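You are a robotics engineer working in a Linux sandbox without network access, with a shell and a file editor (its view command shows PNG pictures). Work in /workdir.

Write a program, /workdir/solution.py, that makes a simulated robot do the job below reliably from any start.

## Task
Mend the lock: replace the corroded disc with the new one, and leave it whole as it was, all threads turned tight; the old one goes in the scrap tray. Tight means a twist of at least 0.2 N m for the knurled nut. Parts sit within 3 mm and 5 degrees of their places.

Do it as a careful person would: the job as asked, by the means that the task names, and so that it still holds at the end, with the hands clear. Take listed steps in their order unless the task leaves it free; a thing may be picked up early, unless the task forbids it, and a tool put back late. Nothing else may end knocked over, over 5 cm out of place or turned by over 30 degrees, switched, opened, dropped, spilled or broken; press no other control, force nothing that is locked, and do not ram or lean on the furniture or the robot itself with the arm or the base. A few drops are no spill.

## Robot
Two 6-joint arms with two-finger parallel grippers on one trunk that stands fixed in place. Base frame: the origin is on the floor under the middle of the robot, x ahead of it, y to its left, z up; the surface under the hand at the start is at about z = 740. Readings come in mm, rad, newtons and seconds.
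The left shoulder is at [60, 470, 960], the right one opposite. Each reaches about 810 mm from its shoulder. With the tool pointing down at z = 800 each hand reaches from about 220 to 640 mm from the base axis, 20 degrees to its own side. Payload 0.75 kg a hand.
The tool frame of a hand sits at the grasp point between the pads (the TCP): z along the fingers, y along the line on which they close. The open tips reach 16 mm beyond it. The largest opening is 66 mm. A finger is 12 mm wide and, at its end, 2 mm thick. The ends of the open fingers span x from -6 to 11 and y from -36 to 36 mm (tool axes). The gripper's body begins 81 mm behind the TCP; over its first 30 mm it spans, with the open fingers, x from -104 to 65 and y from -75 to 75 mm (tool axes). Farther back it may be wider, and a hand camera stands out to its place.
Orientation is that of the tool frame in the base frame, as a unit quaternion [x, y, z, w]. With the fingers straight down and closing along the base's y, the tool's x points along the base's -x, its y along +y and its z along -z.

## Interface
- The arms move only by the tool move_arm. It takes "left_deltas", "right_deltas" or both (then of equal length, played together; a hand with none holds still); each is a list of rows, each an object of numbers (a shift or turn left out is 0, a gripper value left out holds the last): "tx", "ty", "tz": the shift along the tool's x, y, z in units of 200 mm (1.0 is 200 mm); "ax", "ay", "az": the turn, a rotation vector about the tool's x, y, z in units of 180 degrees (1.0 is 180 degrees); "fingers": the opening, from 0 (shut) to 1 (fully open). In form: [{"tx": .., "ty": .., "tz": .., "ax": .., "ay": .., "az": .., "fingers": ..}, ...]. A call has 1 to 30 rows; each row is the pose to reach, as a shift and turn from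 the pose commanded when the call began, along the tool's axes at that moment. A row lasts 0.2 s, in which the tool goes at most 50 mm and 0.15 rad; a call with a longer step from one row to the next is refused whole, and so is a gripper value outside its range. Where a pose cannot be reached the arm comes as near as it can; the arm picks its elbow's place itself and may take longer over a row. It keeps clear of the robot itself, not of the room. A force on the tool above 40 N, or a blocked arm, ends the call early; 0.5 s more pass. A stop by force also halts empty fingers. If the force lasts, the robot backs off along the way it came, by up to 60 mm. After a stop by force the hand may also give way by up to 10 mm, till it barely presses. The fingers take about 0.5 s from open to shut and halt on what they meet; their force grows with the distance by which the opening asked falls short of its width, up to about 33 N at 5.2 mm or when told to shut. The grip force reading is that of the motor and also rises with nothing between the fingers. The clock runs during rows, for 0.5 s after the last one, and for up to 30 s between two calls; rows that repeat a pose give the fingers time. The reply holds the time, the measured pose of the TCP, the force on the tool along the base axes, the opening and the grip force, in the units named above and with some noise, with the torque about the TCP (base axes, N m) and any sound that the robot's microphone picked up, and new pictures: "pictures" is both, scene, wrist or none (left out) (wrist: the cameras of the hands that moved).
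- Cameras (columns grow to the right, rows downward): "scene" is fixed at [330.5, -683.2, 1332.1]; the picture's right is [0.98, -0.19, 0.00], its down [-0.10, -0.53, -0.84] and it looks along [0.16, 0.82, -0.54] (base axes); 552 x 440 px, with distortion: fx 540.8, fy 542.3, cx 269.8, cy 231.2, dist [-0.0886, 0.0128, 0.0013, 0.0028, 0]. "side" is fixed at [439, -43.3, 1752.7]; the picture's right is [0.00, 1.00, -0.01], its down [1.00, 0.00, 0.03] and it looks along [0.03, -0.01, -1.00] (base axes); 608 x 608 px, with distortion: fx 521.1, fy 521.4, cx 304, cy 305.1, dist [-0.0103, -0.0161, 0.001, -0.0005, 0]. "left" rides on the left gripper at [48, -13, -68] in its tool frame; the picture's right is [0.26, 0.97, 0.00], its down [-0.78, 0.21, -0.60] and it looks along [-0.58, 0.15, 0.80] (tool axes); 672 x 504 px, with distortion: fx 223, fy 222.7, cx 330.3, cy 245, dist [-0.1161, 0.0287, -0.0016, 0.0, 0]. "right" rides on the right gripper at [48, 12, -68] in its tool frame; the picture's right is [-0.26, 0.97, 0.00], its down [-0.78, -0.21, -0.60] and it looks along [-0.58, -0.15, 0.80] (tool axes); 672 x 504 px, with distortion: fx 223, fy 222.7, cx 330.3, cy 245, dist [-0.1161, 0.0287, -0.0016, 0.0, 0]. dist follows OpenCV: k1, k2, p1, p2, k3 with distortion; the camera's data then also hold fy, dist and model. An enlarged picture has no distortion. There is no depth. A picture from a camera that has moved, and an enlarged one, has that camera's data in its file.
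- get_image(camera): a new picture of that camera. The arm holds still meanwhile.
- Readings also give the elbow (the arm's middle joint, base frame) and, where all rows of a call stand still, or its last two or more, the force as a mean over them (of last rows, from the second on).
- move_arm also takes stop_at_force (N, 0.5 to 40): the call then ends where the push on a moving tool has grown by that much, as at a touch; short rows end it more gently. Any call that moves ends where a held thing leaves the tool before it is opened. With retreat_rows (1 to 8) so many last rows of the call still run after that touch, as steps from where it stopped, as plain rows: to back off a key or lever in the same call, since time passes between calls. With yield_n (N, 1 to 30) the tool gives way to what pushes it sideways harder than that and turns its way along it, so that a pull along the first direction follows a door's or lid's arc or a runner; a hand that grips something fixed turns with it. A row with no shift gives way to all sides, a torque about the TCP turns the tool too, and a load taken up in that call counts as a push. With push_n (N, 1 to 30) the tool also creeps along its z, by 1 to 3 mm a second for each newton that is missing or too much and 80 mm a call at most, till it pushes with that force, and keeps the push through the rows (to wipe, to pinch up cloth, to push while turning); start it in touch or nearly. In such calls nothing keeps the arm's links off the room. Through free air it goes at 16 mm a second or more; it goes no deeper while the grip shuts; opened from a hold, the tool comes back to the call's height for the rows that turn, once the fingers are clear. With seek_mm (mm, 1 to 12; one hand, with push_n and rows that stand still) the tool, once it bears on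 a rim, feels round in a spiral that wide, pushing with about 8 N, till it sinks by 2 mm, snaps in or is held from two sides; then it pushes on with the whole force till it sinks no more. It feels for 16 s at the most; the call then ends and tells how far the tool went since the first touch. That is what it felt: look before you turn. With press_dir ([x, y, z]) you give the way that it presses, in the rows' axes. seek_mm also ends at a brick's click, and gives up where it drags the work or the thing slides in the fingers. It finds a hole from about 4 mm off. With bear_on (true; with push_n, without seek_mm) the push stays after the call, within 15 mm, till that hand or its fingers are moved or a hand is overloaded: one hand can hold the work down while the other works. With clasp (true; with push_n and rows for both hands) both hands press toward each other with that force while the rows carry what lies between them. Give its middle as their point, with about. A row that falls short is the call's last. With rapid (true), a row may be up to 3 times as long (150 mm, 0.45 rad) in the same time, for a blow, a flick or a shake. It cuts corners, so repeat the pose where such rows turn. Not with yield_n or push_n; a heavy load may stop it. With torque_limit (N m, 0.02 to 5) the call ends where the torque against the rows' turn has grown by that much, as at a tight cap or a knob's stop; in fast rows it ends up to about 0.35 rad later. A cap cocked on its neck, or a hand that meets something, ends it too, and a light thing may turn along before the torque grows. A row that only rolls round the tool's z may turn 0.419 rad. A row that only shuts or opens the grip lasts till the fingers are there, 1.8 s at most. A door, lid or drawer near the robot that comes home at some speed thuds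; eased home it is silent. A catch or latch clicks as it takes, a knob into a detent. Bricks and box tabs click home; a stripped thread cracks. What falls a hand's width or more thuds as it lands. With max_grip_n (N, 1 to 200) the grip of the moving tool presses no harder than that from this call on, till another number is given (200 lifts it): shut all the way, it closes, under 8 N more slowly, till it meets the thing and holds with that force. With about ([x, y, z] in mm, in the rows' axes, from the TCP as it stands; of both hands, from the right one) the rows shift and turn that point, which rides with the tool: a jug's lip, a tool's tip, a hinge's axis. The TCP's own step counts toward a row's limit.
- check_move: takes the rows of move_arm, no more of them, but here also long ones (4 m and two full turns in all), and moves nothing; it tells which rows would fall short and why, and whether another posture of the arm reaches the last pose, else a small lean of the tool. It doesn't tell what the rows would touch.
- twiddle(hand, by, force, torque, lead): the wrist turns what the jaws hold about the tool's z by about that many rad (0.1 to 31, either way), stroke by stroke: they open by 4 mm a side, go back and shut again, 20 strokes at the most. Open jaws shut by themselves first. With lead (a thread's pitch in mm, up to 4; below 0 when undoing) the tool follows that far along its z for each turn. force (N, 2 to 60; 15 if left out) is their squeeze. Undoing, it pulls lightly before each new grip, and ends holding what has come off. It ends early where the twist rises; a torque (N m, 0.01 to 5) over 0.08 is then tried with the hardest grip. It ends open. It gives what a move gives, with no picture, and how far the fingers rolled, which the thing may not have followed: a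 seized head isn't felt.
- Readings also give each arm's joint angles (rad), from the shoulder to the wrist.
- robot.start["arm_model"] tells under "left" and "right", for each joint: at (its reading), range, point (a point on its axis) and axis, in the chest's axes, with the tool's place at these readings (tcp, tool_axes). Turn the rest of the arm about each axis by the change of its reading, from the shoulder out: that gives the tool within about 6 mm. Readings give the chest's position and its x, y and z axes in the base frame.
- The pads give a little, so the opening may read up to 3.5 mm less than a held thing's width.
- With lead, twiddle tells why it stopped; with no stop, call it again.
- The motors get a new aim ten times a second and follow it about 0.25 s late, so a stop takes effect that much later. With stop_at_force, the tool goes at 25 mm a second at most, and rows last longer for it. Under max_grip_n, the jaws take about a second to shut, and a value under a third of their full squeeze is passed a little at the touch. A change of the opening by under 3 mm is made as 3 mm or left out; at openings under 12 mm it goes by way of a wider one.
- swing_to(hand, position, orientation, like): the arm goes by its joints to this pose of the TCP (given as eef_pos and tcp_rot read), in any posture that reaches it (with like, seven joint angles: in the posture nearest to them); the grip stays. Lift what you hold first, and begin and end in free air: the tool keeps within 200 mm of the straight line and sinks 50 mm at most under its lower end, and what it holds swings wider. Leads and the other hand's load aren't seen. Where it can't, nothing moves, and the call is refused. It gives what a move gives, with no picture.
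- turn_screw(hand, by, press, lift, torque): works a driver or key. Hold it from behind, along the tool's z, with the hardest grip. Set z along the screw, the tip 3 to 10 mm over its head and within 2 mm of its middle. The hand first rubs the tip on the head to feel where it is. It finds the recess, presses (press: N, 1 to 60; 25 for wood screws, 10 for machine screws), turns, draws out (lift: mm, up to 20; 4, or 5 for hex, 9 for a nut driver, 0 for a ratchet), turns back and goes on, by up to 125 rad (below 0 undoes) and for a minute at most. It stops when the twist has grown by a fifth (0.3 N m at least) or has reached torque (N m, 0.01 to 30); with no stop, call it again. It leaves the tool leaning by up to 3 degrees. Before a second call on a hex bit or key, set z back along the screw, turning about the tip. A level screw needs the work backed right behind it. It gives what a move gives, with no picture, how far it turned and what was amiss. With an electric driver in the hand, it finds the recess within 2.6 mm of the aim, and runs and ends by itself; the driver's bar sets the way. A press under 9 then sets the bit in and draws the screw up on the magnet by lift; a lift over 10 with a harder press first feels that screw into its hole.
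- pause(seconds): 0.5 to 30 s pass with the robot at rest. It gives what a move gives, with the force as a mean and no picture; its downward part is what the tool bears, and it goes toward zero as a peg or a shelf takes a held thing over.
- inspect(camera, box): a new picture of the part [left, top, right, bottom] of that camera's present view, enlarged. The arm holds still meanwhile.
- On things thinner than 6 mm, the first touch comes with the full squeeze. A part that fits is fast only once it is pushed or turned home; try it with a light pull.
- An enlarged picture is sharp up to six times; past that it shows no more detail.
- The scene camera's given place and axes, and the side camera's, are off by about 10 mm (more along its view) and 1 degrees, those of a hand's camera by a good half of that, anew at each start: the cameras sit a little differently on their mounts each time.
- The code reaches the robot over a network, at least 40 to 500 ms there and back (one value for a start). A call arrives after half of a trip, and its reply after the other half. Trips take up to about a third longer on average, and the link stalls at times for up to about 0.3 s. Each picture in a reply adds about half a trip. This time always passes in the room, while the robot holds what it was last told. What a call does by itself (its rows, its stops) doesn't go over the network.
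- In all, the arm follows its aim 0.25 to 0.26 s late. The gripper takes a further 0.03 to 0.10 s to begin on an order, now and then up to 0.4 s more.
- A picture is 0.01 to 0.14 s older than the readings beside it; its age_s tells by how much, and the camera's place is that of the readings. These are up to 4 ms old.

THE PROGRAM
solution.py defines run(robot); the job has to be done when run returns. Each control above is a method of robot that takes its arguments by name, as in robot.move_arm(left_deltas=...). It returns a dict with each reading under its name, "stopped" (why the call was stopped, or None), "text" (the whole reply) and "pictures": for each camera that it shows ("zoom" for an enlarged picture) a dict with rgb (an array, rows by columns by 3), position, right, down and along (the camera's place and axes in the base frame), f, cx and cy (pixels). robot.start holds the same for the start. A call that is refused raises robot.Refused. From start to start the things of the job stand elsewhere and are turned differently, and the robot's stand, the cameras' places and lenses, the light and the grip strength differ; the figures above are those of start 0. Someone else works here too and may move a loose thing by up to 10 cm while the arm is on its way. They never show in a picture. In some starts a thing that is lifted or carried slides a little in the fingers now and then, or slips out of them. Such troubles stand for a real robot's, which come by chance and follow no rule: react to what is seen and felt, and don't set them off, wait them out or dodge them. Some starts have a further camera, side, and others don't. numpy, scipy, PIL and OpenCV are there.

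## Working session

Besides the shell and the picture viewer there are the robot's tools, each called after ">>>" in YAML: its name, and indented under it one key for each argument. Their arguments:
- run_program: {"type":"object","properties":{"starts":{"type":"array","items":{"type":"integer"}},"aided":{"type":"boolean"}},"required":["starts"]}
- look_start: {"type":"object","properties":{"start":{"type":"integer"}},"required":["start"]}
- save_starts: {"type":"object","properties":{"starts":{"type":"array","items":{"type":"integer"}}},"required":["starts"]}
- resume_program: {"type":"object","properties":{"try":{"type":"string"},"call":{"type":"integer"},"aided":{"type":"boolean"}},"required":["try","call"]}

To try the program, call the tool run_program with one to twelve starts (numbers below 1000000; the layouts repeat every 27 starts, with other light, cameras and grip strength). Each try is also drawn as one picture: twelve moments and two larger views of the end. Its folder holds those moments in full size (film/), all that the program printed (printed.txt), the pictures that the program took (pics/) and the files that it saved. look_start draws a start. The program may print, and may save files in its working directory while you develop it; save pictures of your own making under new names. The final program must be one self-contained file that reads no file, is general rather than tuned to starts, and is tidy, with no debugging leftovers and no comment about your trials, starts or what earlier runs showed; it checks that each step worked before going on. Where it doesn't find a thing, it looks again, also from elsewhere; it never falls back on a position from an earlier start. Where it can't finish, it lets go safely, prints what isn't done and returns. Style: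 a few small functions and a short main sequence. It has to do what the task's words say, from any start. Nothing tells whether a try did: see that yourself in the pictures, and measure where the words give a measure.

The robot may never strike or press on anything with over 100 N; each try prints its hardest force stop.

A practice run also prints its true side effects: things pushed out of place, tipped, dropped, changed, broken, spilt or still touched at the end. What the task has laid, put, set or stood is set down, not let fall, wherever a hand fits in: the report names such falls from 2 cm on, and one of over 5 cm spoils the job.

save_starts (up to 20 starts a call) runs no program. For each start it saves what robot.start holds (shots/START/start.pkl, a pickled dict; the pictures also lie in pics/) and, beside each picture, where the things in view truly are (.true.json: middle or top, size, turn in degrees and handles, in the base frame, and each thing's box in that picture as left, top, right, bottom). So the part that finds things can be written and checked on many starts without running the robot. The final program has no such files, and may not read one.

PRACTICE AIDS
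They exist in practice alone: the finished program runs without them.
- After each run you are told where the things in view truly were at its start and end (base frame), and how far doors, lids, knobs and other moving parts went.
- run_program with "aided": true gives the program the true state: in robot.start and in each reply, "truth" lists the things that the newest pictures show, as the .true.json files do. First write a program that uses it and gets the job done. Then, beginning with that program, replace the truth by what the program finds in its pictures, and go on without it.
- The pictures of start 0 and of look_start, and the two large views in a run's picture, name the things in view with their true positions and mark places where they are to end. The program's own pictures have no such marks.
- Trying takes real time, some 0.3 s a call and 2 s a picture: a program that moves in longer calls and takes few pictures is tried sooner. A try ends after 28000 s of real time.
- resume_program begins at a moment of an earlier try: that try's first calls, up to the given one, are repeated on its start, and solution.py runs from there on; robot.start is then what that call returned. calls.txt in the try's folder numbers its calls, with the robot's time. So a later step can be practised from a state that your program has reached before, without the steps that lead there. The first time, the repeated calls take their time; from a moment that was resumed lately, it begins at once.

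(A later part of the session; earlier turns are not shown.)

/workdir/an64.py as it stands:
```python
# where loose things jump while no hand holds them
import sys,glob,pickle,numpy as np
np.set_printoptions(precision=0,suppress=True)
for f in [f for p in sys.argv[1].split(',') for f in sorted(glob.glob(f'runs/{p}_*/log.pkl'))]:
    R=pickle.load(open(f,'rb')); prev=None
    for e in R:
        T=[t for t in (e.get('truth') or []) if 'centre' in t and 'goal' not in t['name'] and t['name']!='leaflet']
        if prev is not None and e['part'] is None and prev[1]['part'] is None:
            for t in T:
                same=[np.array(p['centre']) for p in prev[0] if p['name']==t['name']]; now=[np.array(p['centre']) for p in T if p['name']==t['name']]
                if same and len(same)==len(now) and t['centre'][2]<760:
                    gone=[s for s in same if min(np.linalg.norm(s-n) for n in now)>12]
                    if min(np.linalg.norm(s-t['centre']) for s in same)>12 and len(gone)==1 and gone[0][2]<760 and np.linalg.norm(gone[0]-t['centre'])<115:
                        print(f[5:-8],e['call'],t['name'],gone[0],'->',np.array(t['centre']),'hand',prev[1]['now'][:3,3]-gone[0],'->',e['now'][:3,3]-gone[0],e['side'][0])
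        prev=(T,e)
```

>>> run_program:
  starts: [551,552,553,554,555,556,557,558,559,560,561,562]
  aided: true

```text
start 551: the program ran to its end; ended at 1218 s after 644 calls; force stops 0; side effects: none; picture: runs/049_start551/film.png
truly, at the start (base frame, mm): disc middle [421.0, -192.0, 746.0], turned -147.0 degrees; lock cover middle [467.0, 23.0, 781.0], turned -90.0 degrees; knurled nut middle [467.0, -51.0, 797.0], turned -90.0 degrees; lock knob middle [467.0, 95.0, 799.0], turned -90.0 degrees; lock knob middle [467.0, 49.0, 799.0], turned -90.0 degrees; lock knob middle [467.0, 3.0, 799.0], turned -90.0 degrees; scrap top [427.0, 288.0, 744.0], turned -104.0 degrees; scrap tray middle [427.0, 288.0, 751.0], turned -104.0 degrees; leaflet middle [699.0, 139.0, 873.0], turned -106.0 degrees
truly, at the end (base frame, mm): disc middle [467.0, 95.0, 779.0], turned -90.0 degrees; disc middle [468.0, 49.0, 779.0], turned -90.0 degrees; disc middle [467.0, 3.0, 779.0], turned -90.0 degrees; lock cover middle [467.0, 22.0, 781.0], turned -90.0 degrees; knurled nut middle [467.0, -51.0, 797.0], turned 74.0 degrees; lock knob middle [467.0, 95.0, 799.0], turned -89.0 degrees; lock knob middle [467.0, 49.0, 799.0], turned -89.0 degrees; lock knob middle [467.0, 3.0, 799.0], turned -88.0 degrees; corroded disc middle [429.0, 286.0, 750.0], turned -21.0 degrees; scrap top [427.0, 288.0, 744.0], turned -104.0 degrees; scrap tray middle [427.0, 288.0, 751.0], turned -104.0 degrees
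The lock is mended.

start 552: the program ran to its end; ended at 501 s after 237 calls; force stops 0; side effects: none; picture: runs/049_start552/film.png
truly, at the start (base frame, mm): disc middle [564.0, -82.0, 746.0], turned 159.0 degrees; lock cover middle [467.0, 23.0, 781.0], turned -90.0 degrees; knurled nut middle [467.0, -51.0, 797.0], turned -90.0 degrees; lock knob middle [467.0, 95.0, 799.0], turned -90.0 degrees; lock knob middle [467.0, 49.0, 799.0], turned -90.0 degrees; lock knob middle [467.0, 3.0, 799.0], turned -90.0 degrees; scrap top [373.0, 270.0, 744.0], turned -74.0 degrees; scrap tray middle [373.0, 270.0, 751.0], turned -74.0 degrees
truly, at the end (base frame, mm): disc middle [564.0, -82.0, 746.0], turned 159.0 degrees; lock cover middle [467.0, 23.0, 781.0], turned -90.0 degrees; knurled nut middle [477.0, -40.0, 799.0], turned 58.0 degrees; lock knob middle [299.0, 165.0, 748.0], turned -88.0 degrees; lock knob middle [360.0, 117.0, 748.0], turned -89.0 degrees; lock knob middle [329.0, -233.0, 748.0], turned -174.0 degrees; scrap top [373.0, 270.0, 744.0], turned -74.0 degrees; scrap tray middle [373.0, 270.0, 751.0], turned -74.0 degrees
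Gave up: no hand gets at the nut. Not done: take off the nut; take off the cover; find the corroded disc; lay the corroded disc in the tray; put on the new disc; put on the cover; screw the nut tight; press on knob 1; press on knob 2; press on knob 3.

start 553: the program ran to its end; ended at 1215 s after 700 calls; force stops 0; side effects: none; picture: runs/049_start553/film.png
truly, at the start (base frame, mm): disc middle [289.0, -123.0, 746.0], turned 163.0 degrees; lock cover middle [467.0, 22.0, 781.0], turned -90.0 degrees; knurled nut middle [467.0, -52.0, 797.0], turned -90.0 degrees; lock knob middle [467.0, 95.0, 799.0], turned -90.0 degrees; lock knob middle [467.0, 49.0, 799.0], turned -90.0 degrees; lock knob middle [467.0, 3.0, 799.0], turned -90.0 degrees; scrap top [508.0, 335.0, 744.0], turned -91.0 degrees; scrap tray middle [508.0, 335.0, 751.0], turned -91.0 degrees
truly, at the end (base frame, mm): disc middle [467.0, 95.0, 779.0], turned -90.0 degrees; disc middle [466.0, 49.0, 779.0], turned -90.0 degrees; disc middle [467.0, 3.0, 779.0], turned -90.0 degrees; lock cover middle [466.0, 23.0, 781.0], turned -90.0 degrees; knurled nut middle [467.0, -52.0, 797.0], turned 72.0 degrees; lock knob middle [467.0, 95.0, 799.0], turned -90.0 degrees; lock knob middle [467.0, 49.0, 799.0], turned -88.0 degrees; lock knob middle [467.0, 3.0, 799.0], turned -92.0 degrees; corroded disc middle [513.0, 332.0, 750.0], turned -43.0 degrees; scrap top [508.0, 335.0, 744.0], turned -91.0 degrees; scrap tray middle [508.0, 335.0, 751.0], turned -91.0 degrees
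The lock is mended.

start 554: the program ran to its end; ended at 1117 s after 644 calls; force stops 0; side effects: none; picture: runs/049_start554/film.png
truly, at the start (base frame, mm): disc middle [422.0, -163.0, 746.0], turned 141.0 degrees; lock cover middle [467.0, 22.0, 781.0], turned -90.0 degrees; knurled nut middle [467.0, -52.0, 797.0], turned -90.0 degrees; lock knob middle [467.0, 95.0, 799.0], turned -90.0 degrees; lock knob middle [467.0, 49.0, 799.0], turned -90.0 degrees; lock knob middle [467.0, 3.0, 799.0], turned -90.0 degrees; scrap top [532.0, 271.0, 744.0], turned -114.0 degrees; scrap tray middle [532.0, 271.0, 751.0], turned -114.0 degrees
truly, at the end (base frame, mm): disc middle [467.0, 95.0, 779.0], turned -90.0 degrees; disc middle [467.0, 3.0, 779.0], turned -90.0 degrees; lock cover middle [466.0, 23.0, 781.0], turned -90.0 degrees; knurled nut middle [467.0, -52.0, 797.0], turned 74.0 degrees; lock knob middle [467.0, 95.0, 799.0], turned -90.0 degrees; lock knob middle [467.0, 49.0, 799.0], turned -90.0 degrees; lock knob middle [467.0, 2.0, 799.0], turned -90.0 degrees; corroded disc middle [537.0, 273.0, 750.0], turned -44.0 degrees; scrap top [532.0, 271.0, 744.0], turned -114.0 degrees; scrap tray middle [532.0, 271.0, 751.0], turned -114.0 degrees
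The lock is mended.

start 555: the program ran to its end; ended at 1478 s after 767 calls; force stops 0; side effects: none; picture: runs/049_start555/film.png
truly, at the start (base frame, mm): disc middle [545.0, -141.0, 746.0], turned 14.0 degrees; lock cover middle [467.0, 22.0, 781.0], turned -90.0 degrees; knurled nut middle [467.0, -52.0, 797.0], turned -90.0 degrees; lock knob middle [467.0, 95.0, 799.0], turned -90.0 degrees; lock knob middle [467.0, 49.0, 799.0], turned -90.0 degrees; lock knob middle [467.0, 3.0, 799.0], turned -90.0 degrees; scrap top [440.0, 270.0, 744.0], turned -52.0 degrees; scrap tray middle [440.0, 270.0, 751.0], turned -52.0 degrees; leaflet middle [733.0, -3.0, 873.0], turned -74.0 degrees
truly, at the end (base frame, mm): disc middle [467.0, 49.0, 779.0], turned -90.0 degrees; lock cover middle [467.0, 23.0, 781.0], turned -90.0 degrees; knurled nut middle [467.0, -52.0, 797.0], turned 74.0 degrees; lock knob middle [467.0, 94.0, 799.0], turned -89.0 degrees; lock knob middle [467.0, 49.0, 799.0], turned -90.0 degrees; lock knob middle [467.0, 2.0, 799.0], turned -89.0 degrees; corroded disc middle [440.0, 269.0, 750.0], turned -74.0 degrees; scrap top [440.0, 270.0, 744.0], turned -52.0 degrees; scrap tray middle [440.0, 270.0, 751.0], turned -52.0 degrees
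The lock is mended.

start 556: the program ran to its end; ended at 1247 s after 759 calls; force stops 0; side effects: none; picture: runs/049_start556/film.png
truly, at the start (base frame, mm): disc middle [557.0, 17.0, 746.0], turned -46.0 degrees; lock cover middle [467.0, 22.0, 781.0], turned -90.0 degrees; knurled nut middle [467.0, -52.0, 797.0], turned -90.0 degrees; lock knob middle [467.0, 95.0, 799.0], turned -90.0 degrees; lock knob middle [467.0, 49.0, 799.0], turned -90.0 degrees; lock knob middle [467.0, 3.0, 799.0], turned -90.0 degrees; scrap top [410.0, 278.0, 744.0], turned -85.0 degrees; scrap tray middle [410.0, 278.0, 751.0], turned -85.0 degrees
truly, at the end (base frame, mm): disc middle [467.0, 49.0, 779.0], turned -91.0 degrees; lock cover middle [468.0, 22.0, 781.0], turned -90.0 degrees; knurled nut middle [467.0, -52.0, 797.0], turned 51.0 degrees; lock knob middle [467.0, 95.0, 799.0], turned -90.0 degrees; lock knob middle [467.0, 49.0, 799.0], turned -90.0 degrees; lock knob middle [467.0, 3.0, 799.0], turned -89.0 degrees; corroded disc middle [413.0, 278.0, 750.0], turned -87.0 degrees; scrap top [410.0, 278.0, 744.0], turned -85.0 degrees; scrap tray middle [410.0, 278.0, 751.0], turned -85.0 degrees
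The lock is mended.

start 557: the program ran to its end; ended at 1119 s after 631 calls; force stops 0; side effects: none; picture: runs/049_start557/film.png
truly, at the start (base frame, mm): disc middle [463.0, -232.0, 746.0], turned -166.0 degrees; lock cover middle [467.0, 23.0, 781.0], turned -90.0 degrees; knurled nut middle [467.0, -51.0, 797.0], turned -90.0 degrees; lock knob middle [467.0, 95.0, 799.0], turned -90.0 degrees; lock knob middle [467.0, 49.0, 799.0], turned -90.0 degrees; lock knob middle [467.0, 3.0, 799.0], turned -90.0 degrees; scrap top [425.0, 271.0, 744.0], turned -116.0 degrees; scrap tray middle [425.0, 271.0, 751.0], turned -116.0 degrees
truly, at the end (base frame, mm): disc middle [467.0, 48.0, 779.0], turned -90.0 degrees; lock cover middle [466.0, 23.0, 781.0], turned -90.0 degrees; knurled nut middle [467.0, -51.0, 797.0], turned 74.0 degrees; lock knob middle [467.0, 95.0, 799.0], turned -90.0 degrees; lock knob middle [467.0, 49.0, 799.0], turned -89.0 degrees; lock knob middle [467.0, 3.0, 799.0], turned -89.0 degrees; corroded disc middle [426.0, 266.0, 750.0], turned -61.0 degrees; scrap top [426.0, 271.0, 744.0], turned -116.0 degrees; scrap tray middle [426.0, 271.0, 751.0], turned -116.0 degrees
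The lock is mended.

start 558: the program ran to its end; ended at 1470 s after 742 calls; force stops 1, the hardest at 46 N; side effects: none; picture: runs/049_start558/film.png
truly, at the start (base frame, mm): disc middle [514.0, -132.0, 746.0], turned -151.0 degrees; lock cover middle [467.0, 22.0, 781.0], turned -90.0 degrees; knurled nut middle [467.0, -52.0, 797.0], turned -90.0 degrees; lock knob middle [467.0, 95.0, 799.0], turned -90.0 degrees; lock knob middle [467.0, 49.0, 799.0], turned -90.0 degrees; lock knob middle [467.0, 3.0, 799.0], turned -90.0 degrees; scrap top [422.0, 298.0, 744.0], turned -89.0 degrees; scrap tray middle [422.0, 298.0, 751.0], turned -89.0 degrees; leaflet middle [712.0, 63.0, 873.0], turned -83.0 degrees
truly, at the end (base frame, mm): disc middle [467.0, 95.0, 779.0], turned -90.0 degrees; disc middle [467.0, 49.0, 779.0], turned -90.0 degrees; lock cover middle [467.0, 22.0, 781.0], turned -90.0 degrees; knurled nut middle [467.0, -52.0, 797.0], turned 61.0 degrees; lock knob middle [467.0, 94.0, 799.0], turned -89.0 degrees; lock knob middle [467.0, 48.0, 799.0], turned -88.0 degrees; lock knob middle [467.0, 2.0, 799.0], turned -89.0 degrees; corroded disc middle [429.0, 298.0, 750.0], turned -18.0 degrees; scrap top [422.0, 298.0, 744.0], turned -89.0 degrees; scrap tray middle [422.0, 298.0, 751.0], turned -89.0 degrees
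The lock is mended.

start 559: the program ran to its end; ended at 1174 s after 627 calls; force stops 0; side effects: none; picture: runs/049_start559/film.png
truly, at the start (base frame, mm): disc middle [615.0, -213.0, 746.0], turned 58.0 degrees; lock cover middle [467.0, 22.0, 781.0], turned -90.0 degrees; knurled nut middle [467.0, -52.0, 797.0], turned -90.0 degrees; lock knob middle [467.0, 95.0, 799.0], turned -90.0 degrees; lock knob middle [467.0, 49.0, 799.0], turned -90.0 degrees; lock knob middle [467.0, 3.0, 799.0], turned -90.0 degrees; scrap top [437.0, 287.0, 744.0], turned -96.0 degrees; scrap tray middle [437.0, 287.0, 751.0], turned -96.0 degrees
truly, at the end (base frame, mm): disc middle [467.0, 95.0, 779.0], turned -90.0 degrees; disc middle [467.0, 48.0, 779.0], turned -90.0 degrees; lock cover middle [467.0, 23.0, 781.0], turned -90.0 degrees; knurled nut middle [467.0, -52.0, 797.0], turned 74.0 degrees; lock knob middle [467.0, 94.0, 799.0], turned -90.0 degrees; lock knob middle [467.0, 48.0, 799.0], turned -89.0 degrees; lock knob middle [467.0, 3.0, 799.0], turned -90.0 degrees; corroded disc middle [441.0, 286.0, 750.0], turned -46.0 degrees; scrap top [437.0, 287.0, 744.0], turned -96.0 degrees; scrap tray middle [437.0, 287.0, 751.0], turned -96.0 degrees
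The lock is mended.

start 560: the program ran to its end; ended at 1305 s after 672 calls; force stops 0; side effects: none; picture: runs/049_start560/film.png
truly, at the start (base frame, mm): disc middle [544.0, -136.0, 746.0], turned 34.0 degrees; lock cover middle [467.0, 22.0, 781.0], turned -90.0 degrees; knurled nut middle [467.0, -52.0, 797.0], turned -90.0 degrees; lock knob middle [467.0, 95.0, 799.0], turned -90.0 degrees; lock knob middle [467.0, 49.0, 799.0], turned -90.0 degrees; lock knob middle [467.0, 3.0, 799.0], turned -90.0 degrees; scrap top [491.0, 315.0, 744.0], turned -91.0 degrees; scrap tray middle [491.0, 315.0, 751.0], turned -91.0 degrees
truly, at the end (base frame, mm): disc middle [467.0, 95.0, 779.0], turned -90.0 degrees; disc middle [467.0, 49.0, 779.0], turned -89.0 degrees; disc middle [467.0, 3.0, 779.0], turned -90.0 degrees; lock cover middle [466.0, 22.0, 781.0], turned -90.0 degrees; knurled nut middle [467.0, -52.0, 797.0], turned 64.0 degrees; lock knob middle [467.0, 95.0, 799.0], turned -89.0 degrees; lock knob middle [467.0, 48.0, 799.0], turned -88.0 degrees; lock knob middle [467.0, 2.0, 799.0], turned -88.0 degrees; corroded disc middle [499.0, 318.0, 750.0], turned -41.0 degrees; scrap top [493.0, 315.0, 744.0], turned -91.0 degrees; scrap tray middle [493.0, 315.0, 751.0], turned -91.0 degrees
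The lock is mended.

start 561: the program ran to its end; ended at 1420 s after 675 calls; force stops 0; side effects: none; picture: runs/049_start561/film.png
truly, at the start (base frame, mm): disc middle [517.0, -165.0, 746.0], turned 51.0 degrees; lock cover middle [467.0, 22.0, 781.0], turned -90.0 degrees; knurled nut middle [467.0, -52.0, 797.0], turned -90.0 degrees; lock knob middle [467.0, 95.0, 799.0], turned -90.0 degrees; lock knob middle [467.0, 49.0, 799.0], turned -90.0 degrees; lock knob middle [467.0, 3.0, 799.0], turned -90.0 degrees; scrap top [454.0, 255.0, 744.0], turned -89.0 degrees; scrap tray middle [454.0, 255.0, 751.0], turned -89.0 degrees
truly, at the end (base frame, mm): disc middle [467.0, 95.0, 779.0], turned -90.0 degrees; disc middle [467.0, 48.0, 779.0], turned -90.0 degrees; disc middle [467.0, 3.0, 779.0], turned -90.0 degrees; lock cover middle [467.0, 23.0, 781.0], turned -90.0 degrees; knurled nut middle [467.0, -52.0, 797.0], turned 73.0 degrees; lock knob middle [467.0, 95.0, 799.0], turned -90.0 degrees; lock knob middle [467.0, 48.0, 799.0], turned -89.0 degrees; lock knob middle [467.0, 3.0, 799.0], turned -91.0 degrees; corroded disc middle [456.0, 253.0, 750.0], turned -50.0 degrees; scrap top [454.0, 255.0, 744.0], turned -89.0 degrees; scrap tray middle [454.0, 255.0, 751.0], turned -89.0 degrees
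The lock is mended.

start 562: the program ran to its end; ended at 1624 s after 820 calls; force stops 0; side effects: none; picture: runs/049_start562/film.png
truly, at the start (base frame, mm): disc middle [249.0, 56.0, 746.0], turned -113.0 degrees; lock cover middle [467.0, 23.0, 781.0], turned -90.0 degrees; knurled nut middle [467.0, -51.0, 797.0], turned -90.0 degrees; lock knob middle [467.0, 95.0, 799.0], turned -90.0 degrees; lock knob middle [467.0, 49.0, 799.0], turned -90.0 degrees; lock knob middle [467.0, 3.0, 799.0], turned -90.0 degrees; scrap top [434.0, 269.0, 744.0], turned -104.0 degrees; scrap tray middle [434.0, 269.0, 751.0], turned -104.0 degrees
truly, at the end (base frame, mm): disc middle [467.0, 95.0, 779.0], turned -90.0 degrees; disc middle [467.0, 49.0, 779.0], turned -90.0 degrees; disc middle [467.0, 3.0, 779.0], turned -90.0 degrees; lock cover middle [466.0, 23.0, 781.0], turned -90.0 degrees; knurled nut middle [467.0, -51.0, 797.0], turned 74.0 degrees; lock knob middle [467.0, 95.0, 799.0], turned -90.0 degrees; lock knob middle [467.0, 49.0, 799.0], turned -88.0 degrees; lock knob middle [467.0, 3.0, 799.0], turned -90.0 degrees; corroded disc middle [438.0, 269.0, 750.0], turned -33.0 degrees; scrap top [434.0, 269.0, 744.0], turned -104.0 degrees; scrap tray middle [434.0, 269.0, 751.0], turned -104.0 degrees
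The lock is mended.
```

```bash
cd /workdir; cp bak/final_043.py solution.py; for d in runs/049_*; do echo "$d: $(cat $d/printed.txt)"; done; grep -E "TROUBLE|CRASH|way out|touched|slid " runs/049_*/dev.txt | cut -c1-220; python3 an64.py 049
```

```text
runs/049_start551: The lock is mended.
runs/049_start552: Gave up: no hand gets at the nut. Not done: take off the nut; take off the cover; find the corroded disc; lay the corroded disc in the tray; put on the new disc; put on the cover; screw the nut tight; press on knob 1; press on knob 2; press on knob 3.
runs/049_start553: The lock is mended.
runs/049_start554: The lock is mended.
runs/049_start555: The lock is mended.
runs/049_start556: The lock is mended.
runs/049_start557: The lock is mended.
runs/049_start558: The lock is mended.
runs/049_start559: The lock is mended.
runs/049_start560: The lock is mended.
runs/049_start561: The lock is mended.
runs/049_start562: The lock is mended.
runs/049_start552/dev.txt:[180] TROUBLE the right arm was stopped: stopped in row 2 (right hand): the held thing left the tool; the commanded pose is now the measured one 
runs/049_start552/dev.txt:[197] way out 17.10176994102417 [50.  0.]
runs/049_start552/dev.txt:[197] TROUBLE no hand gets at the nut 
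runs/049_start552/dev.txt:[204] way out 13.08461000565725 [ 25.  -43.3]
runs/049_start552/dev.txt:[204] TROUBLE no hand gets at the nut 
runs/049_start552/dev.txt:[212] way out 9.954261601215586 [  0. -80.]
runs/049_start552/dev.txt:[212] TROUBLE no hand gets at the nut 
runs/049_start552/dev.txt:[220] way out 11.835665283297866 [ 43.3 -25. ]
runs/049_start552/dev.txt:[220] TROUBLE no hand gets at the nut 
runs/049_start552/dev.txt:[229] way out 21.771046176996038 [ 40.  -69.3]
runs/049_start552/dev.txt:[229] TROUBLE no hand gets at the nut 
runs/049_start555/dev.txt:[87] TROUBLE the left arm was stopped: stopped in row 8 (left hand): the held thing left the tool; the commanded pose is now the measured one 
runs/049_start556/dev.txt:[582] TROUBLE the knob does not sit right 
runs/049_start558/dev.txt:[209] TROUBLE the left arm was stopped: stopped in row 8 (left hand): the force on the tool passed its limit at 46 N (the readings are from after the stop); the commanded pose is now the measure
runs/049_start562/dev.txt:[215] TROUBLE the left arm was stopped: stopped in row 7 (left hand): the held thing left the tool; the commanded pose is now the measured one 
runs/049_start562/dev.txt:[249] TROUBLE the left arm refused a move: it found no way there; nothing moved 
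runs/049_start562/dev.txt:[252] TROUBLE the left arm refused a move: it found no way there; nothing moved 
runs/049_start562/dev.txt:[256] TROUBLE the left arm refused a move: it found no way there; nothing moved 
runs/049_start562/dev.txt:[356] TROUBLE the left arm was stopped: stopped in row 1 (left hand): the held thing left the tool; the commanded pose is now the measured one 
runs/049_start562/dev.txt:[377] TROUBLE the right arm was stopped: stopped in row 7 (right hand): the held thing left the tool; the commanded pose is now the measured one 
runs/049_start562/dev.txt:[386] way out 9.880693408311286 [-43.3 -25. ]
runs/049_start562/dev.txt:[396] touched [ 2.7 -0.2 -0.6] [ 1.2 -0.8  6.5] T[310.  43. 755.] z737.0 y170.0 t90
runs/049_start562/dev.txt:[397] slid [268.6  19.7 766.2] [-2.8  5.3  0.7] T[301.  23. 746.] z740.0 y161.0 t0
049_start554 265 disc [ 422. -163.  746.] -> [370. -87. 746.] hand [-6. -1. 59.] -> [-5. -0. 25.] r
049_start556 650 lock knob [348. 154. 748.] -> [391.  85. 748.] hand [ 3.  3. 55.] -> [ 4.  5. 20.] l
049_start561 617 lock knob [ 324. -237.  748.] -> [ 320. -332.  748.] hand [ 3.  9. 57.] -> [ 3. 10. 23.] r
049_start562 397 disc [310.  43. 755.] -> [301.  23. 746.] hand [ 1.  1. 15.] -> [-41. -23.  11.] l
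```

```bash
cd /workdir; md5sum solution.py; awk '/===== 5/,0' runs/049_start552/dev.txt | grep -v "stroke" | cut -c1-220; ls runs/049_start552/*.jpg | tail -12
```

```text
f6215edaaf04f2324a604c26de0889f3  solution.py
[93] ===== 5 take off the nut t 136.2 real 140
[93] grasp nut right 1.0 49.0 0.2
[93] grasp knob right 1.4 49.0 0.35
[97]   sight r 12 0.79 [ 0.4  0.  -0.2] [ 0.3 -0.1  0.1]
[101]   examine nut up 0.77 [ 1.  -0.5 -0.3] [ 0.2  0.3 -0. ] at [469.4 -49.7 788.9] -1.0 T[467. -51. 797.] z790.0 y-90.0 t0
[103]   examine nut up 0.86 [ 0.1  0.1 -0.2] [ 0.4  0.2 -0. ] at [468.5 -49.1 789. ] -1.0 T[467. -51. 797.] z790.0 y-90.0 t0
[104] landed [ 0.1  0.8 -0.6]
[178]   load nut 0.93 1.0 [-1.  -0.   0.2] [ 0.9  0.4 -0. ] w 26.1
[179] tug 1.6 [-1.3 -0.4 -3.9]
[180] !! right t 372.3 [472.3 -44.  817.2] F [ 0.6  0.2 -0.6] w 0.0 stopped in row 2 (right hand): the held thing left the tool; the commanded pose is now the measured one []
[180] TROUBLE the right arm was stopped: stopped in row 2 (right hand): the held thing left the tool; the commanded pose is now the measured one 
[183] grasp knob right 1.4 49.0 0.35
[186]   sight r 12 0.64 [ 1.2  0.3 -1.1] [-0.1 -0.2 -0.4]
[190]   examine nut up 0.33 [5.  7.3 0.3] [1.3 1.  0. ] at [473.4 -41.9 795.5] -0.8 T[477. -40. 799.] z787.0 y58.0 t18
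[194] candidate nut 0.67 [ 466. -112.] was [468.4 -49.2]
[195]   examine nut side 0.4 [ 9.4 15.9 -5.3] [  0.3  -0.2 105.5] at [475.4 -96.1 733.9] 104.7 T[477. -40. 799.] z787.0 y58.0 t18
[195] candidate nut 0.38 [478. -44.] was [468.4 -49.2]
[196]   examine nut side 0.61 [-1.6  1.9  4.5] [  -3.5   -1.2 -141.9] at [476.4 -42.1 793.2] -142.7 T[477. -40. 799.] z787.0 y58.0 t18
[196] candidate nut 0.4 [510. -62.] was [468.4 -49.2]
[197]   examine nut side 0.87 [-11.4  -1.7   4.4] [ -0.1  -0.1 -89.5] at [498.6 -63.7 743.6] -90.3 T[477. -40. 799.] z787.0 y58.0 t18
[197] table grasp inf left False
[197] way out 17.10176994102417 [50.  0.]
[197] grasp nut left inf 90.0 0.4
[197] TROUBLE no hand gets at the nut 
[202] candidate nut 0.69 [ 468. -112.] was [498.6 -63.7]
[203]   examine nut side 0.45 [ 2.5  8.9 -0.5] [   0.3   -1.1 -145.6] at [ 470.5 -103.1  738.7] 124.1 T[477. -40. 799.] z787.0 y58.0 t18
[203] candidate nut 0.41 [514. -84.] was [498.6 -63.7]
[204]   examine nut side 0.79 [-12.3   5.9  -1.4] [-0.1 -0.   0. ] at [501.7 -78.1 737.8] -90.2 T[477. -40. 799.] z787.0 y58.0 t18
[204] table grasp inf left False
[204] way out 13.08461000565725 [ 25.  -43.3]
[204] grasp nut left inf 90.0 0.4
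[204] TROUBLE no hand gets at the nut 
[209] candidate nut 0.68 [ 468. -112.] was [501.7 -78. ]
[210]   examine nut side 0.38 [-2.9  4.7 -4.6] [  0.1   0.4 151.1] at [ 465.1 -107.3  734.6] 60.8 T[477. -40. 799.] z787.0 y58.0 t18
[210] candidate nut 0.45 [476. -40.] was [501.7 -78. ]
[211]   examine nut side 0.6 [9.  3.9 5.4] [ -2.1   0.9 -47.9] at [485.  -36.1 794.1] -138.2 T[477. -40. 799.] z787.0 y58.0 t18
[211] candidate nut 0.38 [514. -82.] was [501.7 -78. ]
[212]   examine nut side 0.73 [-7.1  3.8 -5.8] [ 0.1  0.  45.4] at [506.9 -78.2 733.4] -44.9 T[477. -40. 799.] z787.0 y58.0 t18
[212] table grasp inf left False
[212] way out 9.954261601215586 [  0. -80.]
[212] grasp nut left inf 135.0 0.4
[212] TROUBLE no hand gets at the nut 
[217] candidate nut 0.69 [ 468. -112.] was [506.9 -78.2]
[218]   examine nut side 0.37 [ 0.6  9.3 -2.5] [  0.1  -0.3 134.3] at [ 468.6 -102.7  736.7] 89.4 T[477. -40. 799.] z787.0 y58.0 t18
[218] candidate nut 0.53 [480. -38.] was [506.9 -78.2]
[219]   examine nut side 0.64 [2.8 0.5 7. ] [ -5.   -0.  -89.9] at [482.8 -37.5 795.7] -134.8 T[477. -40. 799.] z787.0 y58.0 t18
[219] candidate nut 0.44 [518. -26.] was [506.9 -78.2]
[220]   examine nut side 1.0 [-16.8   7.8   6.2] [  -1.6    0.2 -103.6] at [501.2 -18.2 745.4] -148.5 T[477. -40. 799.] z787.0 y58.0 t18
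[220] table grasp inf left False
[220] way out 11.835665283297866 [ 43.3 -25. ]
[220] grasp nut left inf 32.0 0.4
[220] TROUBLE no hand gets at the nut 
[225] candidate nut 0.66 [ 468. -112.] was [501.5 -18. ]
[226]   examine nut side 0.42 [-0.8  6.5 -6.1] [ -0.   -0.  -99.7] at [ 467.2 -105.5  733.1] 111.8 T[477. -40. 799.] z787.0 y58.0 t18
[226] candidate nut 0.51 [478. -38.] was [501.5 -18. ]
[227]   examine nut side 0.62 [-1.7 -4.5  5.1] [-1.7  2.5  5.1] at [476.3 -42.5 793.8] -143.4 T[477. -40. 799.] z787.0 y58.0 t18
[227] candidate nut 0.37 [506.  -4.] was [501.5 -18. ]
[228]   examine nut side 0.68 [-13.   -0.3  -6.9] [   0.1    0.1 -119.8] at [493.   -4.3 760.7] 91.7 T[477. -40. 799.] z787.0 y58.0 t18
[228] candidate nut 0.38 [510. -68.] was [501.5 -18. ]
[229]   examine nut side 1.0 [-2.9  3.7 -5.2] [ -0.    0.1 -59.2] at [507.1 -64.3 734. ] 152.3 T[477. -40. 799.] z787.0 y58.0 t18
[229] table grasp inf left False
[229] way out 21.771046176996038 [ 40.  -69.3]
[229] grasp nut left inf -28.0 0.4
[229] TROUBLE no hand gets at the nut 
[237] END real 569
runs/049_start552/d0203_027.jpg
runs/049_start552/d0204_028.jpg
runs/049_start552/d0210_029.jpg
runs/049_start552/d0211_030.jpg
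runs/049_start552/d0212_031.jpg
runs/049_start552/d0218_032.jpg
runs/049_start552/d0219_033.jpg
runs/049_start552/d0220_034.jpg
runs/049_start552/d0226_035.jpg
runs/049_start552/d0227_036.jpg
runs/049_start552/d0228_037.jpg
runs/049_start552/d0229_038.jpg
```

```bash
cd /workdir; awk '/===== 6/,/===== 7/' runs/049_start558/dev.txt | cut -c1-260; echo; awk '/===== 6/,/===== 10/' runs/049_start562/dev.txt | cut -c1-240
```

```text
[194] ===== 6 take off the cover t 386.8 real 342
[194] grasp cover left 2.0 -90.0 0.3
[200]   sight l 12 0.96 [ 0.  -1.5 -0.9] [-1.3 -0.6  0.1]
[202]   sight l 0 0.91 [-0.4 -0.2  0.2] [0.1 0.  0. ]
[203]   examine cover up 1.0 [-0.   0.   0.1] [-0.2  0.1  0. ] at [467.7  21.8 773.1] -0.1 T[467.  23. 781.] z772.0 y-90.0 t0
[205]   sight l 0 0.93 [-0.   0.   0.2] [ 0.1 -0.1  0. ]
[207] landed [-0.9  1.5 -3.4]
[209] !! left t 410.2 [471.3  21.3 788.2] F [ 0.9 -0.3  3.1] w 53.1 stopped in row 8 (left hand): the force on the tool passed its limit at 46 N (the readings are from after the stop); the commanded pose is now the measured one []
[209] TROUBLE the left arm was stopped: stopped in row 8 (left hand): the force on the tool passed its limit at 46 N (the readings are from after the stop); the commanded pose is now the measured one 
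[215]   sight l 12 0.84 [ -4.4  -3.7 -12.7] [ 1.1 -5.6 -0.1]
[217]   sight l 0 0.6 [ 0.4 -0.4  2.1] [-0.  -0.  -0.1]
[218]   examine cover up 0.43 [ 2.8 -3.9 -4.2] [ 1.3 -1.2 -0.3] at [470.6  17.9 768.9] -0.4 T[469.  22. 794.] z775.0 y-90.0 t22
[222] candidate cover 0.76 [470.  22.] was [467.7  21.8]
[223]   examine cover up 0.73 [-3.6  2.5 12.3] [ 0.2 21.3 -1.9] at [466.4  24.5 785.6] 0.2 T[469.  22. 794.] z775.0 y-90.0 t22
[223] table grasp 6.355106919372055 left False
[227]   examine cover up 1.0 [  2.4  -2.5 -11.4] [ 3.1 -3.2 -1.4] at [468.8  22.1 774.2] -0.1 T[469.  22. 794.] z775.0 y-90.0 t22
[229]   examine cover up 1.0 [-2.9 -3.5  0.4] [-0.5 -0.3  0.2] at [465.9  18.6 774.6] -0.1 T[469.  22. 794.] z775.0 y-90.0 t22
[231]   examine cover up 1.0 [0.2 0.1 0.6] [-0.1  0.1  0. ] at [466.2  18.7 775.2] -0.1 T[469.  22. 794.] z775.0 y-90.0 t22
[232] landed [0.6 1.  0.5]
[233]   examine cover up 0.85 [-1.9 -1.6 -0. ] [-0.  0.  0.] at [464.3  17.1 775.2] -0.1 T[469.  22. 794.] z775.0 y-90.0 t22
[237]   load cover 0.46 1.0 [ 0.7 -0.6  1.3] [-0.1 -3.9 -0.3] w 53.4
[237]   load cover 0.16 1.0 [-1.2 -3.   2. ] [-2.6 -3.4 -2.9] w 53.4
[237] park cover 4.8 (array([292., 324., 741.]), np.float64(-20.0))
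[250] set down cover [ 0.1  0.2 -7. ] [-4.8  2.9 16.9]
[257] candidate cover 0.96 [288. 332.] was [292.1 324.2]
[258]   examine cover up 0.96 [ 1.6  1.4 -0.8] [ 1.  -0.1 -0.7] at [289.6 333.4 740.2] -18.7 T[289. 329. 749.] z740.0 y-109.0 t0
[258] table grasp 2.713700174896146 left True
[262]   examine cover up 1.0 [  6.4  -1.3 -10. ] [ 5.4 -3.9 -0.3] at [296.  332.  730.2] -19.1 T[289. 329. 749.] z740.0 y-109.0 t0
[264]   examine cover up 1.0 [-2.1 -2.7 -5.9] [ 5.2 -4.   0.1] at [293.3 328.5 729.1] -19.2 T[289. 329. 749.] z740.0 y-109.0 t0
[266]   examine cover up 1.0 [ 0.6  0.7 -5.2] [ 5.1 -4.   0.1] at [293.3 328.3 729.8] -19.2 T[289. 329. 749.] z740.0 y-109.0 t0
[267] landed [-2.3  0.2  0.1]
[268]   examine cover up 0.96 [-1.4 -1.6 -5.3] [ 5.1 -3.9  0.2] at [291.3 326.  729.7] -19.1 T[289. 329. 749.] z740.0 y-109.0 t0
[272]   load cover 0.78 1.0 [ 0.3 -1.1  0.3] [ 4.8 -4.1  0.3] w 53.6
[272] park cover 4.2 (array([292., 324., 741.]), np.float64(-20.0))
[282] set down cover [ -2.4   0.5 -10. ] [-3.1  2.  11. ]
[285] ===== 7 find the corroded disc t 741.8 real 903

[199] ===== 6 take off the cover t 387.0 real 343
[199] grasp cover left 1.9 -91.0 0.3
[205]   sight l 12 0.96 [-0.1 -0.2 -2.3] [-0.7 -1.   0.1]
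[207]   sight l 0 0.87 [-0.4  0.2  0.2] [ 0.1 -0.  -0.1]
[208]   examine cover up 0.95 [ 0.1 -0.  -0. ] [-0.1  0.1  0. ] at [464.2  24.6 773.1] -1.0 T[467.  23. 781.] z772.0 y-90.0 t0
[210]   sight l 0 0.91 [-0.5 -0.1  0.3] [ 0.1 -0.  -0. ]
[212] landed [ 1.3 -1.2 -0.8]
[215] !! left t 414.7 [468.3  24.2 877. ] F [-2.7  2.8 -0.5] w 0.0 stopped in row 7 (left hand): the held thing left the tool; the commanded pose is now the measured one []
[215] TROUBLE the left arm was stopped: stopped in row 7 (left hand): the held thing left the tool; the commanded pose is now the measured one 
[221] candidate cover 0.45 [496.  18.] was [468.4  25.5]
[222]   examine cover up 0.79 [-18.   -2.2  11.1] [-0.3 24.2 -2.6] at [478.   15.8 780.7] -0.6 T[485.  14. 787.] z768.0 y-90.0 t24
[222] table grasp 11.653746813945865 left False
[226]   examine cover up 1.0 [2.6 2.  3.5] [ 0.4  0.9 -0.9] at [480.6  17.8 784.2] -1.3 T[485.  14. 787.] z768.0 y-90.0 t24
[228]   examine cover up 1.0 [ 0.6 -0.8 -0.2] [-0.  -0.1  0.2] at [481.2  17.  784. ] -1.1 T[485.  14. 787.] z768.0 y-90.0 t24
[229] landed [ 0.1  1.2 -3.3]
[230]   examine cover up 0.0 [-6.8 28.9 -0.8] [  1.  -14.3   1.3] at [474.4  46.  783.3] 0.6 T[485.  14. 787.] z768.0 y-90.0 t24
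[230] table grasp 12.017122689540617 left False
[235]   examine cover up 1.0 [-0.6  0.7  0.2] [-0.  -0.1 -0.3] at [480.6  17.7 784.3] -1.4 T[485.  14. 787.] z768.0 y-90.0 t24
[237]   examine cover up 1.0 [ 1.1 -0.6 -0.4] [-0.  -0.1  0.3] at [481.7  17.2 783.9] -1.2 T[485.  14. 787.] z768.0 y-90.0 t24
[242] landed [ 2.3 -0.8  3. ]
[243]   examine cover up 0.86 [ 0.5 -0.4 -0.3] [-0.   0.   0.1] at [482.2  16.7 783.5] -1.1 T[485.  14. 787.] z768.0 y-90.0 t24
[247]   load cover 0.67 1.0 [-0.1 -0.4  0.2] [ 0.   0.2 -0. ] w 53.3
[247] park cover 5.0 (array([328. , 348. , 741.1]), np.float64(139.0))
[249] TROUBLE the left arm refused a move: it found no way there; nothing moved 
[250] park cover 5.0 (array([328. , 348. , 741.1]), np.float64(139.0))
[252] TROUBLE the left arm refused a move: it found no way there; nothing moved 
[253] park cover 5.0 (array([328. , 348. , 741.1]), np.float64(139.0))
[256] TROUBLE the left arm refused a move: it found no way there; nothing moved 
[259] park cover 5.0 (array([328. , 348. , 741.1]), np.float64(139.0))
[271] set down cover [ 2.1 -0.9 -4.1] [-2.7  3.6 10.4]
[278] candidate cover 0.97 [334. 340.] was [330.1 347.1]
[279]   examine cover up 1.0 [ 0.1  1.6 -0. ] [-1.1 -1.3  1.3] at [334.1 341.6 741.1] 139.3 T[337. 341. 749.] z740.0 y50.0 t0
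[279] table grasp 2.642705804545376 left True
[283]   examine cover up 1.0 [-0.   1.8 -3.2] [ 0.4 -1.5  0.1] at [333.9 343.5 737.9] 139.4 T[337. 341. 749.] z740.0 y50.0 t0
[285]   examine cover up 1.0 [-0.6  0.2  0.2] [ 0.6 -1.7  0.1] at [333.1 343.7 738.1] 139.5 T[337. 341. 749.] z740.0 y50.0 t0
[286] landed [-1.   1.4  0.5]
[287]   examine cover up 0.97 [-0.5  0.4  0. ] [ 0.7 -1.9  0.1] at [332.3 344.  738.1] 139.6 T[337. 341. 749.] z740.0 y50.0 t0
[291]   load cover 0.95 1.0 [-0.6 -0.9 -0.1] [ 0.8 -1.6  0.1] w 53.3
[291] park cover 4.4 (array([340. ,  24. , 741.1]), np.float64(19.0))
[299] set down cover [ 0.3 -0.6 -0.6] [-1.7  3.  10. ]
[302] ===== 7 find the corroded disc t 767.9 real 935
[302] grasp disc left 0.6 -69.0 0.2
[306]   sight l 12 0.91 [-0.   0.1  1.4] [ 0.6 -0.7  0.2]
[307] greens [-0.2  0.2 -0.2]
[307] ===== 8 lay the corroded disc in the tray t None real 939
[307] grasp corroded disc left 0.6 -69.0 0.2
[310]   sight l 12 0.92 [0.5 0.1 0.1] [ 0.  0. -0.]
[312]   sight l 0 0.93 [ 0.3 -0.  -0.3] [-0.   0.  -0.1]
[313]   examine corroded disc up 0.89 [0.1 0.  0.2] [ 0.1 -0.8  0.3] at [464.8  50.6 774.3] -0.7 T[467.  49. 779.] z773.0 y-90.0 t0
[315]   sight l 0 0.88 [ 0. -0. -0.] [-0.1  0.1 -0.1]
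[316] landed [ 0.3 -0.1  0. ]
[320]   load corroded disc 0.88 1.0 [ 0.2 -0.1  0. ] [ 0.2 -0.6 -0.4] w 27.0
[323] candidate scrap tray 0.96 [436. 272.] was [436. 274.]
[327] set down corroded disc [-0.9 -0.9 -1.1] [0.4 0.5 7.7]
[332] candidate corroded disc 0.86 [436. 270.] was [435.1 271.1]
[332] ===== 9 put on the new disc t None real 970
[332] grasp new disc left 0.6 -69.0 0.2
[332] table grasp 4.755341182407354 right False
[339]   examine new disc up 0.96 [2.6 1.  1.6] [ -0.5   0.1 -25. ] at [246.6  61.  742.7] -25.0 T[249.  56. 746.] z740.0 y-113.0 t0
[339] table grasp 3.3835481154852984 left False
[347]   examine new disc up 0.98 [ 2.7 -4.4 -0.6] [ 0.6 -2.6  1.8] at [249.3  56.7 742.1] -23.3 T[249.  56. 746.] z740.0 y-113.0 t0
[349]   examine new disc up 0.97 [-0.6 -0.2  0. ] [ 1.  -2.8  0.2] at [248.5  56.5 742.1] -23.1 T[249.  56. 746.] z740.0 y-113.0 t0
[351] landed [ 0.5  0.5 -0.3]
[355]   load new disc 0.92 1.0 [-0.8  0.3  0.4] [ 1.1 -2.4 -0.5] w 26.6
[355] park new disc 2.2 (array([328. , 288. , 741.1]), np.float64(-41.0))
[356] !! left t 856.3 [250.3  56.4 838.3] F [-0.4  0.1 -3.3] w 0.0 stopped in row 1 (left hand): the held thing left the tool; the commanded pose is now the measured one []
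[356] TROUBLE the left arm was stopped: stopped in row 1 (left hand): the held thing left the tool; the commanded pose is now the measured one 
[362] candidate new disc 0.79 [286.  48.] was [249.1  56.7]
[363]   examine new disc flip 0.91 [2.6 1.4 0.4] [ 0.3 -0.5 -0. ] at [288.6  49.4 741.5] -23.6 T[291.  46. 746.] z740.0 y170.0 t180
[363] table grasp 8.546618435306689 right False
[369]   examine new disc flip 0.95 [-7.2  1.5 -2.3] [ 0.2  0.6 -0. ] at [281.4  50.9 739.2] -23.6 T[291.  46. 746.] z740.0 y170.0 t180
[371]   examine new disc flip 0.97 [ 0.3  0.3 -0. ] [ 0.1  0.3 -0. ] at [281.7  51.2 739.2] -23.6 T[291.  46. 746.] z740.0 y170.0 t180
[374] landed [ 0.7  1.5 -1.4]
[377] !! right t 897.0 [281.2  51.  836.6] F [-1.8 -5.1 -1.5] w 0.0 stopped in row 7 (right hand): the held thing left the tool; the commanded pose is now the measured one []
[377] TROUBLE the right arm was stopped: stopped in row 7 (right hand): the held thing left the tool; the commanded pose is now the measured one 
[385] candidate new disc 0.42 [304.  38.] was [280.3  50.7]
[386]   examine new disc side 0.9 [ 3.8  7.9 -0.5] [  0.1  -0.2 103.4] at [307.8  45.9 740.6] 79.9 T[309.  43. 755.] z738.0 y170.0 t90
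[386] table grasp inf left False
[386] way out 9.880693408311286 [-43.3 -25. ]
[386] grasp new disc left 0.1 -60.0 0.1
[390]   examine new disc side 0.89 [ 0.3 -1.4 -0. ] [0.1 0.1 0.1] at [308.1  44.5 740.6] 79.9 T[309.  43. 755.] z738.0 y170.0 t90
[396] touched [ 2.7 -0.2 -0.6] [ 1.2 -0.8  6.5] T[310.  43. 755.] z737.0 y170.0 t90
[397] slid [268.6  19.7 766.2] [-2.8  5.3  0.7] T[301.  23. 746.] z740.0 y161.0 t0
[401] candidate new disc 0.76 [298.  28.] was [264.8  19.5]
[402]   examine new disc up 0.94 [ 1.1 -2.   0.7] [ -0.1  -0.1 169.7] at [299.1  26.  741.8] -110.3 T[301.  23. 746.] z740.0 y161.0 t0
[402] table grasp 13.05842197885482 right False
[408]   examine new disc up 0.95 [-7.   1.2 -2.9] [ 0.4  0.2 -0.5] at [292.1  27.1 738.9] -110.9 T[301.  23. 746.] z740.0 y161.0 t0
[410]   examine new disc up 0.95 [0.5 0.2 0.2] [ 0.2  0.2 -0.6] at [292.6  27.3 739.1] -111.5 T[301.  23. 746.] z740.0 y161.0 t0
[411] landed [-1.2 -0.8 -0.3]
[415]   load new disc 0.84 1.0 [0.4 0.2 0.7] [-0.1  0.2  0.2] w 28.9
[415] park new disc 8.2 (array([292. , -84. , 741.1]), np.float64(-21.0))
[426] set down new disc [-1.2  0.4 -0.6] [-0.7 -2.1 10.2]
[433] candidate new disc 0.78 [286. -84.] was [290.8 -83.6]
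[434]   examine new disc up 0.95 [-1.1  1.6  0.7] [ 2.8 -1.5  1.5] at [284.9 -82.4 741.8] -19.1 T[291. -87. 746.] z740.0 y-107.0 t0
[434] table grasp 2.5918715746611833 left True
[440]   examine new disc up 0.93 [ 4.9 -2.3  0.2] [-0.7 -0.7  1.3] at [289.7 -85.  742. ] -17.8 T[291. -87. 746.] z740.0 y-107.0 t0
[442]   examine new disc up 0.91 [ 0.1  0.1 -0.1] [-0.4 -0.7  0.4] at [289.7 -84.9 741.8] -17.4 T[291. -87. 746.] z740.0 y-107.0 t0
[443] landed [0.4 1.1 0.5]
[447]   load new disc 0.85 1.0 [0.2 0.4 0.4] [-0.2 -0.8 -0.1] w 26.6
[450]   sight l 12 0.9 [-0.5 -0.1  0.1] [0.2 0.1 0.2]
[453]   sight l 0 0.92 [ 0.2  0.1 -0.1] [-0.  0. -0.]
[454]   load new disc 0.84 1.0 [-0.  0.  0.] [-0.1  0.1 -0.5] w 26.6
[454] off seat [-0.3  0.8 43.1] [-0.1 -0.1 -0.7] [ 2.7 -1.3  1.8] T[467.  50. 822.] z816.0 y-91.0 t1
[455] hover [ 0.1  1.  -1. ] [-0.7 -0.4  1.2] T[467.  50. 808.] z802.0 y-90.0 t1
[466]   sight l 0 0.87 [0.4 0.3 0.1] [-0.1  0.  -0.1]
[467]   load new disc 0.82 1.0 [-0.   0.1  0.1] [ 0.1 -0.   0.3] w 26.6
[467] off seat [-0.4  0.2  0.2] [0.1 0.1 0.1] [-1.6  1.7  6.3] T[467.  49. 779.] z773.0 y-90.0 t1
[471]   sight l 0 0.92 [ 0.1 -0.1 -0.3] [-0.   0.   0.1]
[472]   examine new disc up 0.9 [-0.3  0.3 -0.1] [ 0.1 -0.3 -0.3] at [464.4  50.9 774.1] -1.1 T[467.  49. 779.] z773.0 y-90.0 t0
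[472] CHECK new disc True [-0.3  0.3 -0.1] -0.1 True
[472] ===== 10 put on the cover t None real 1179
```

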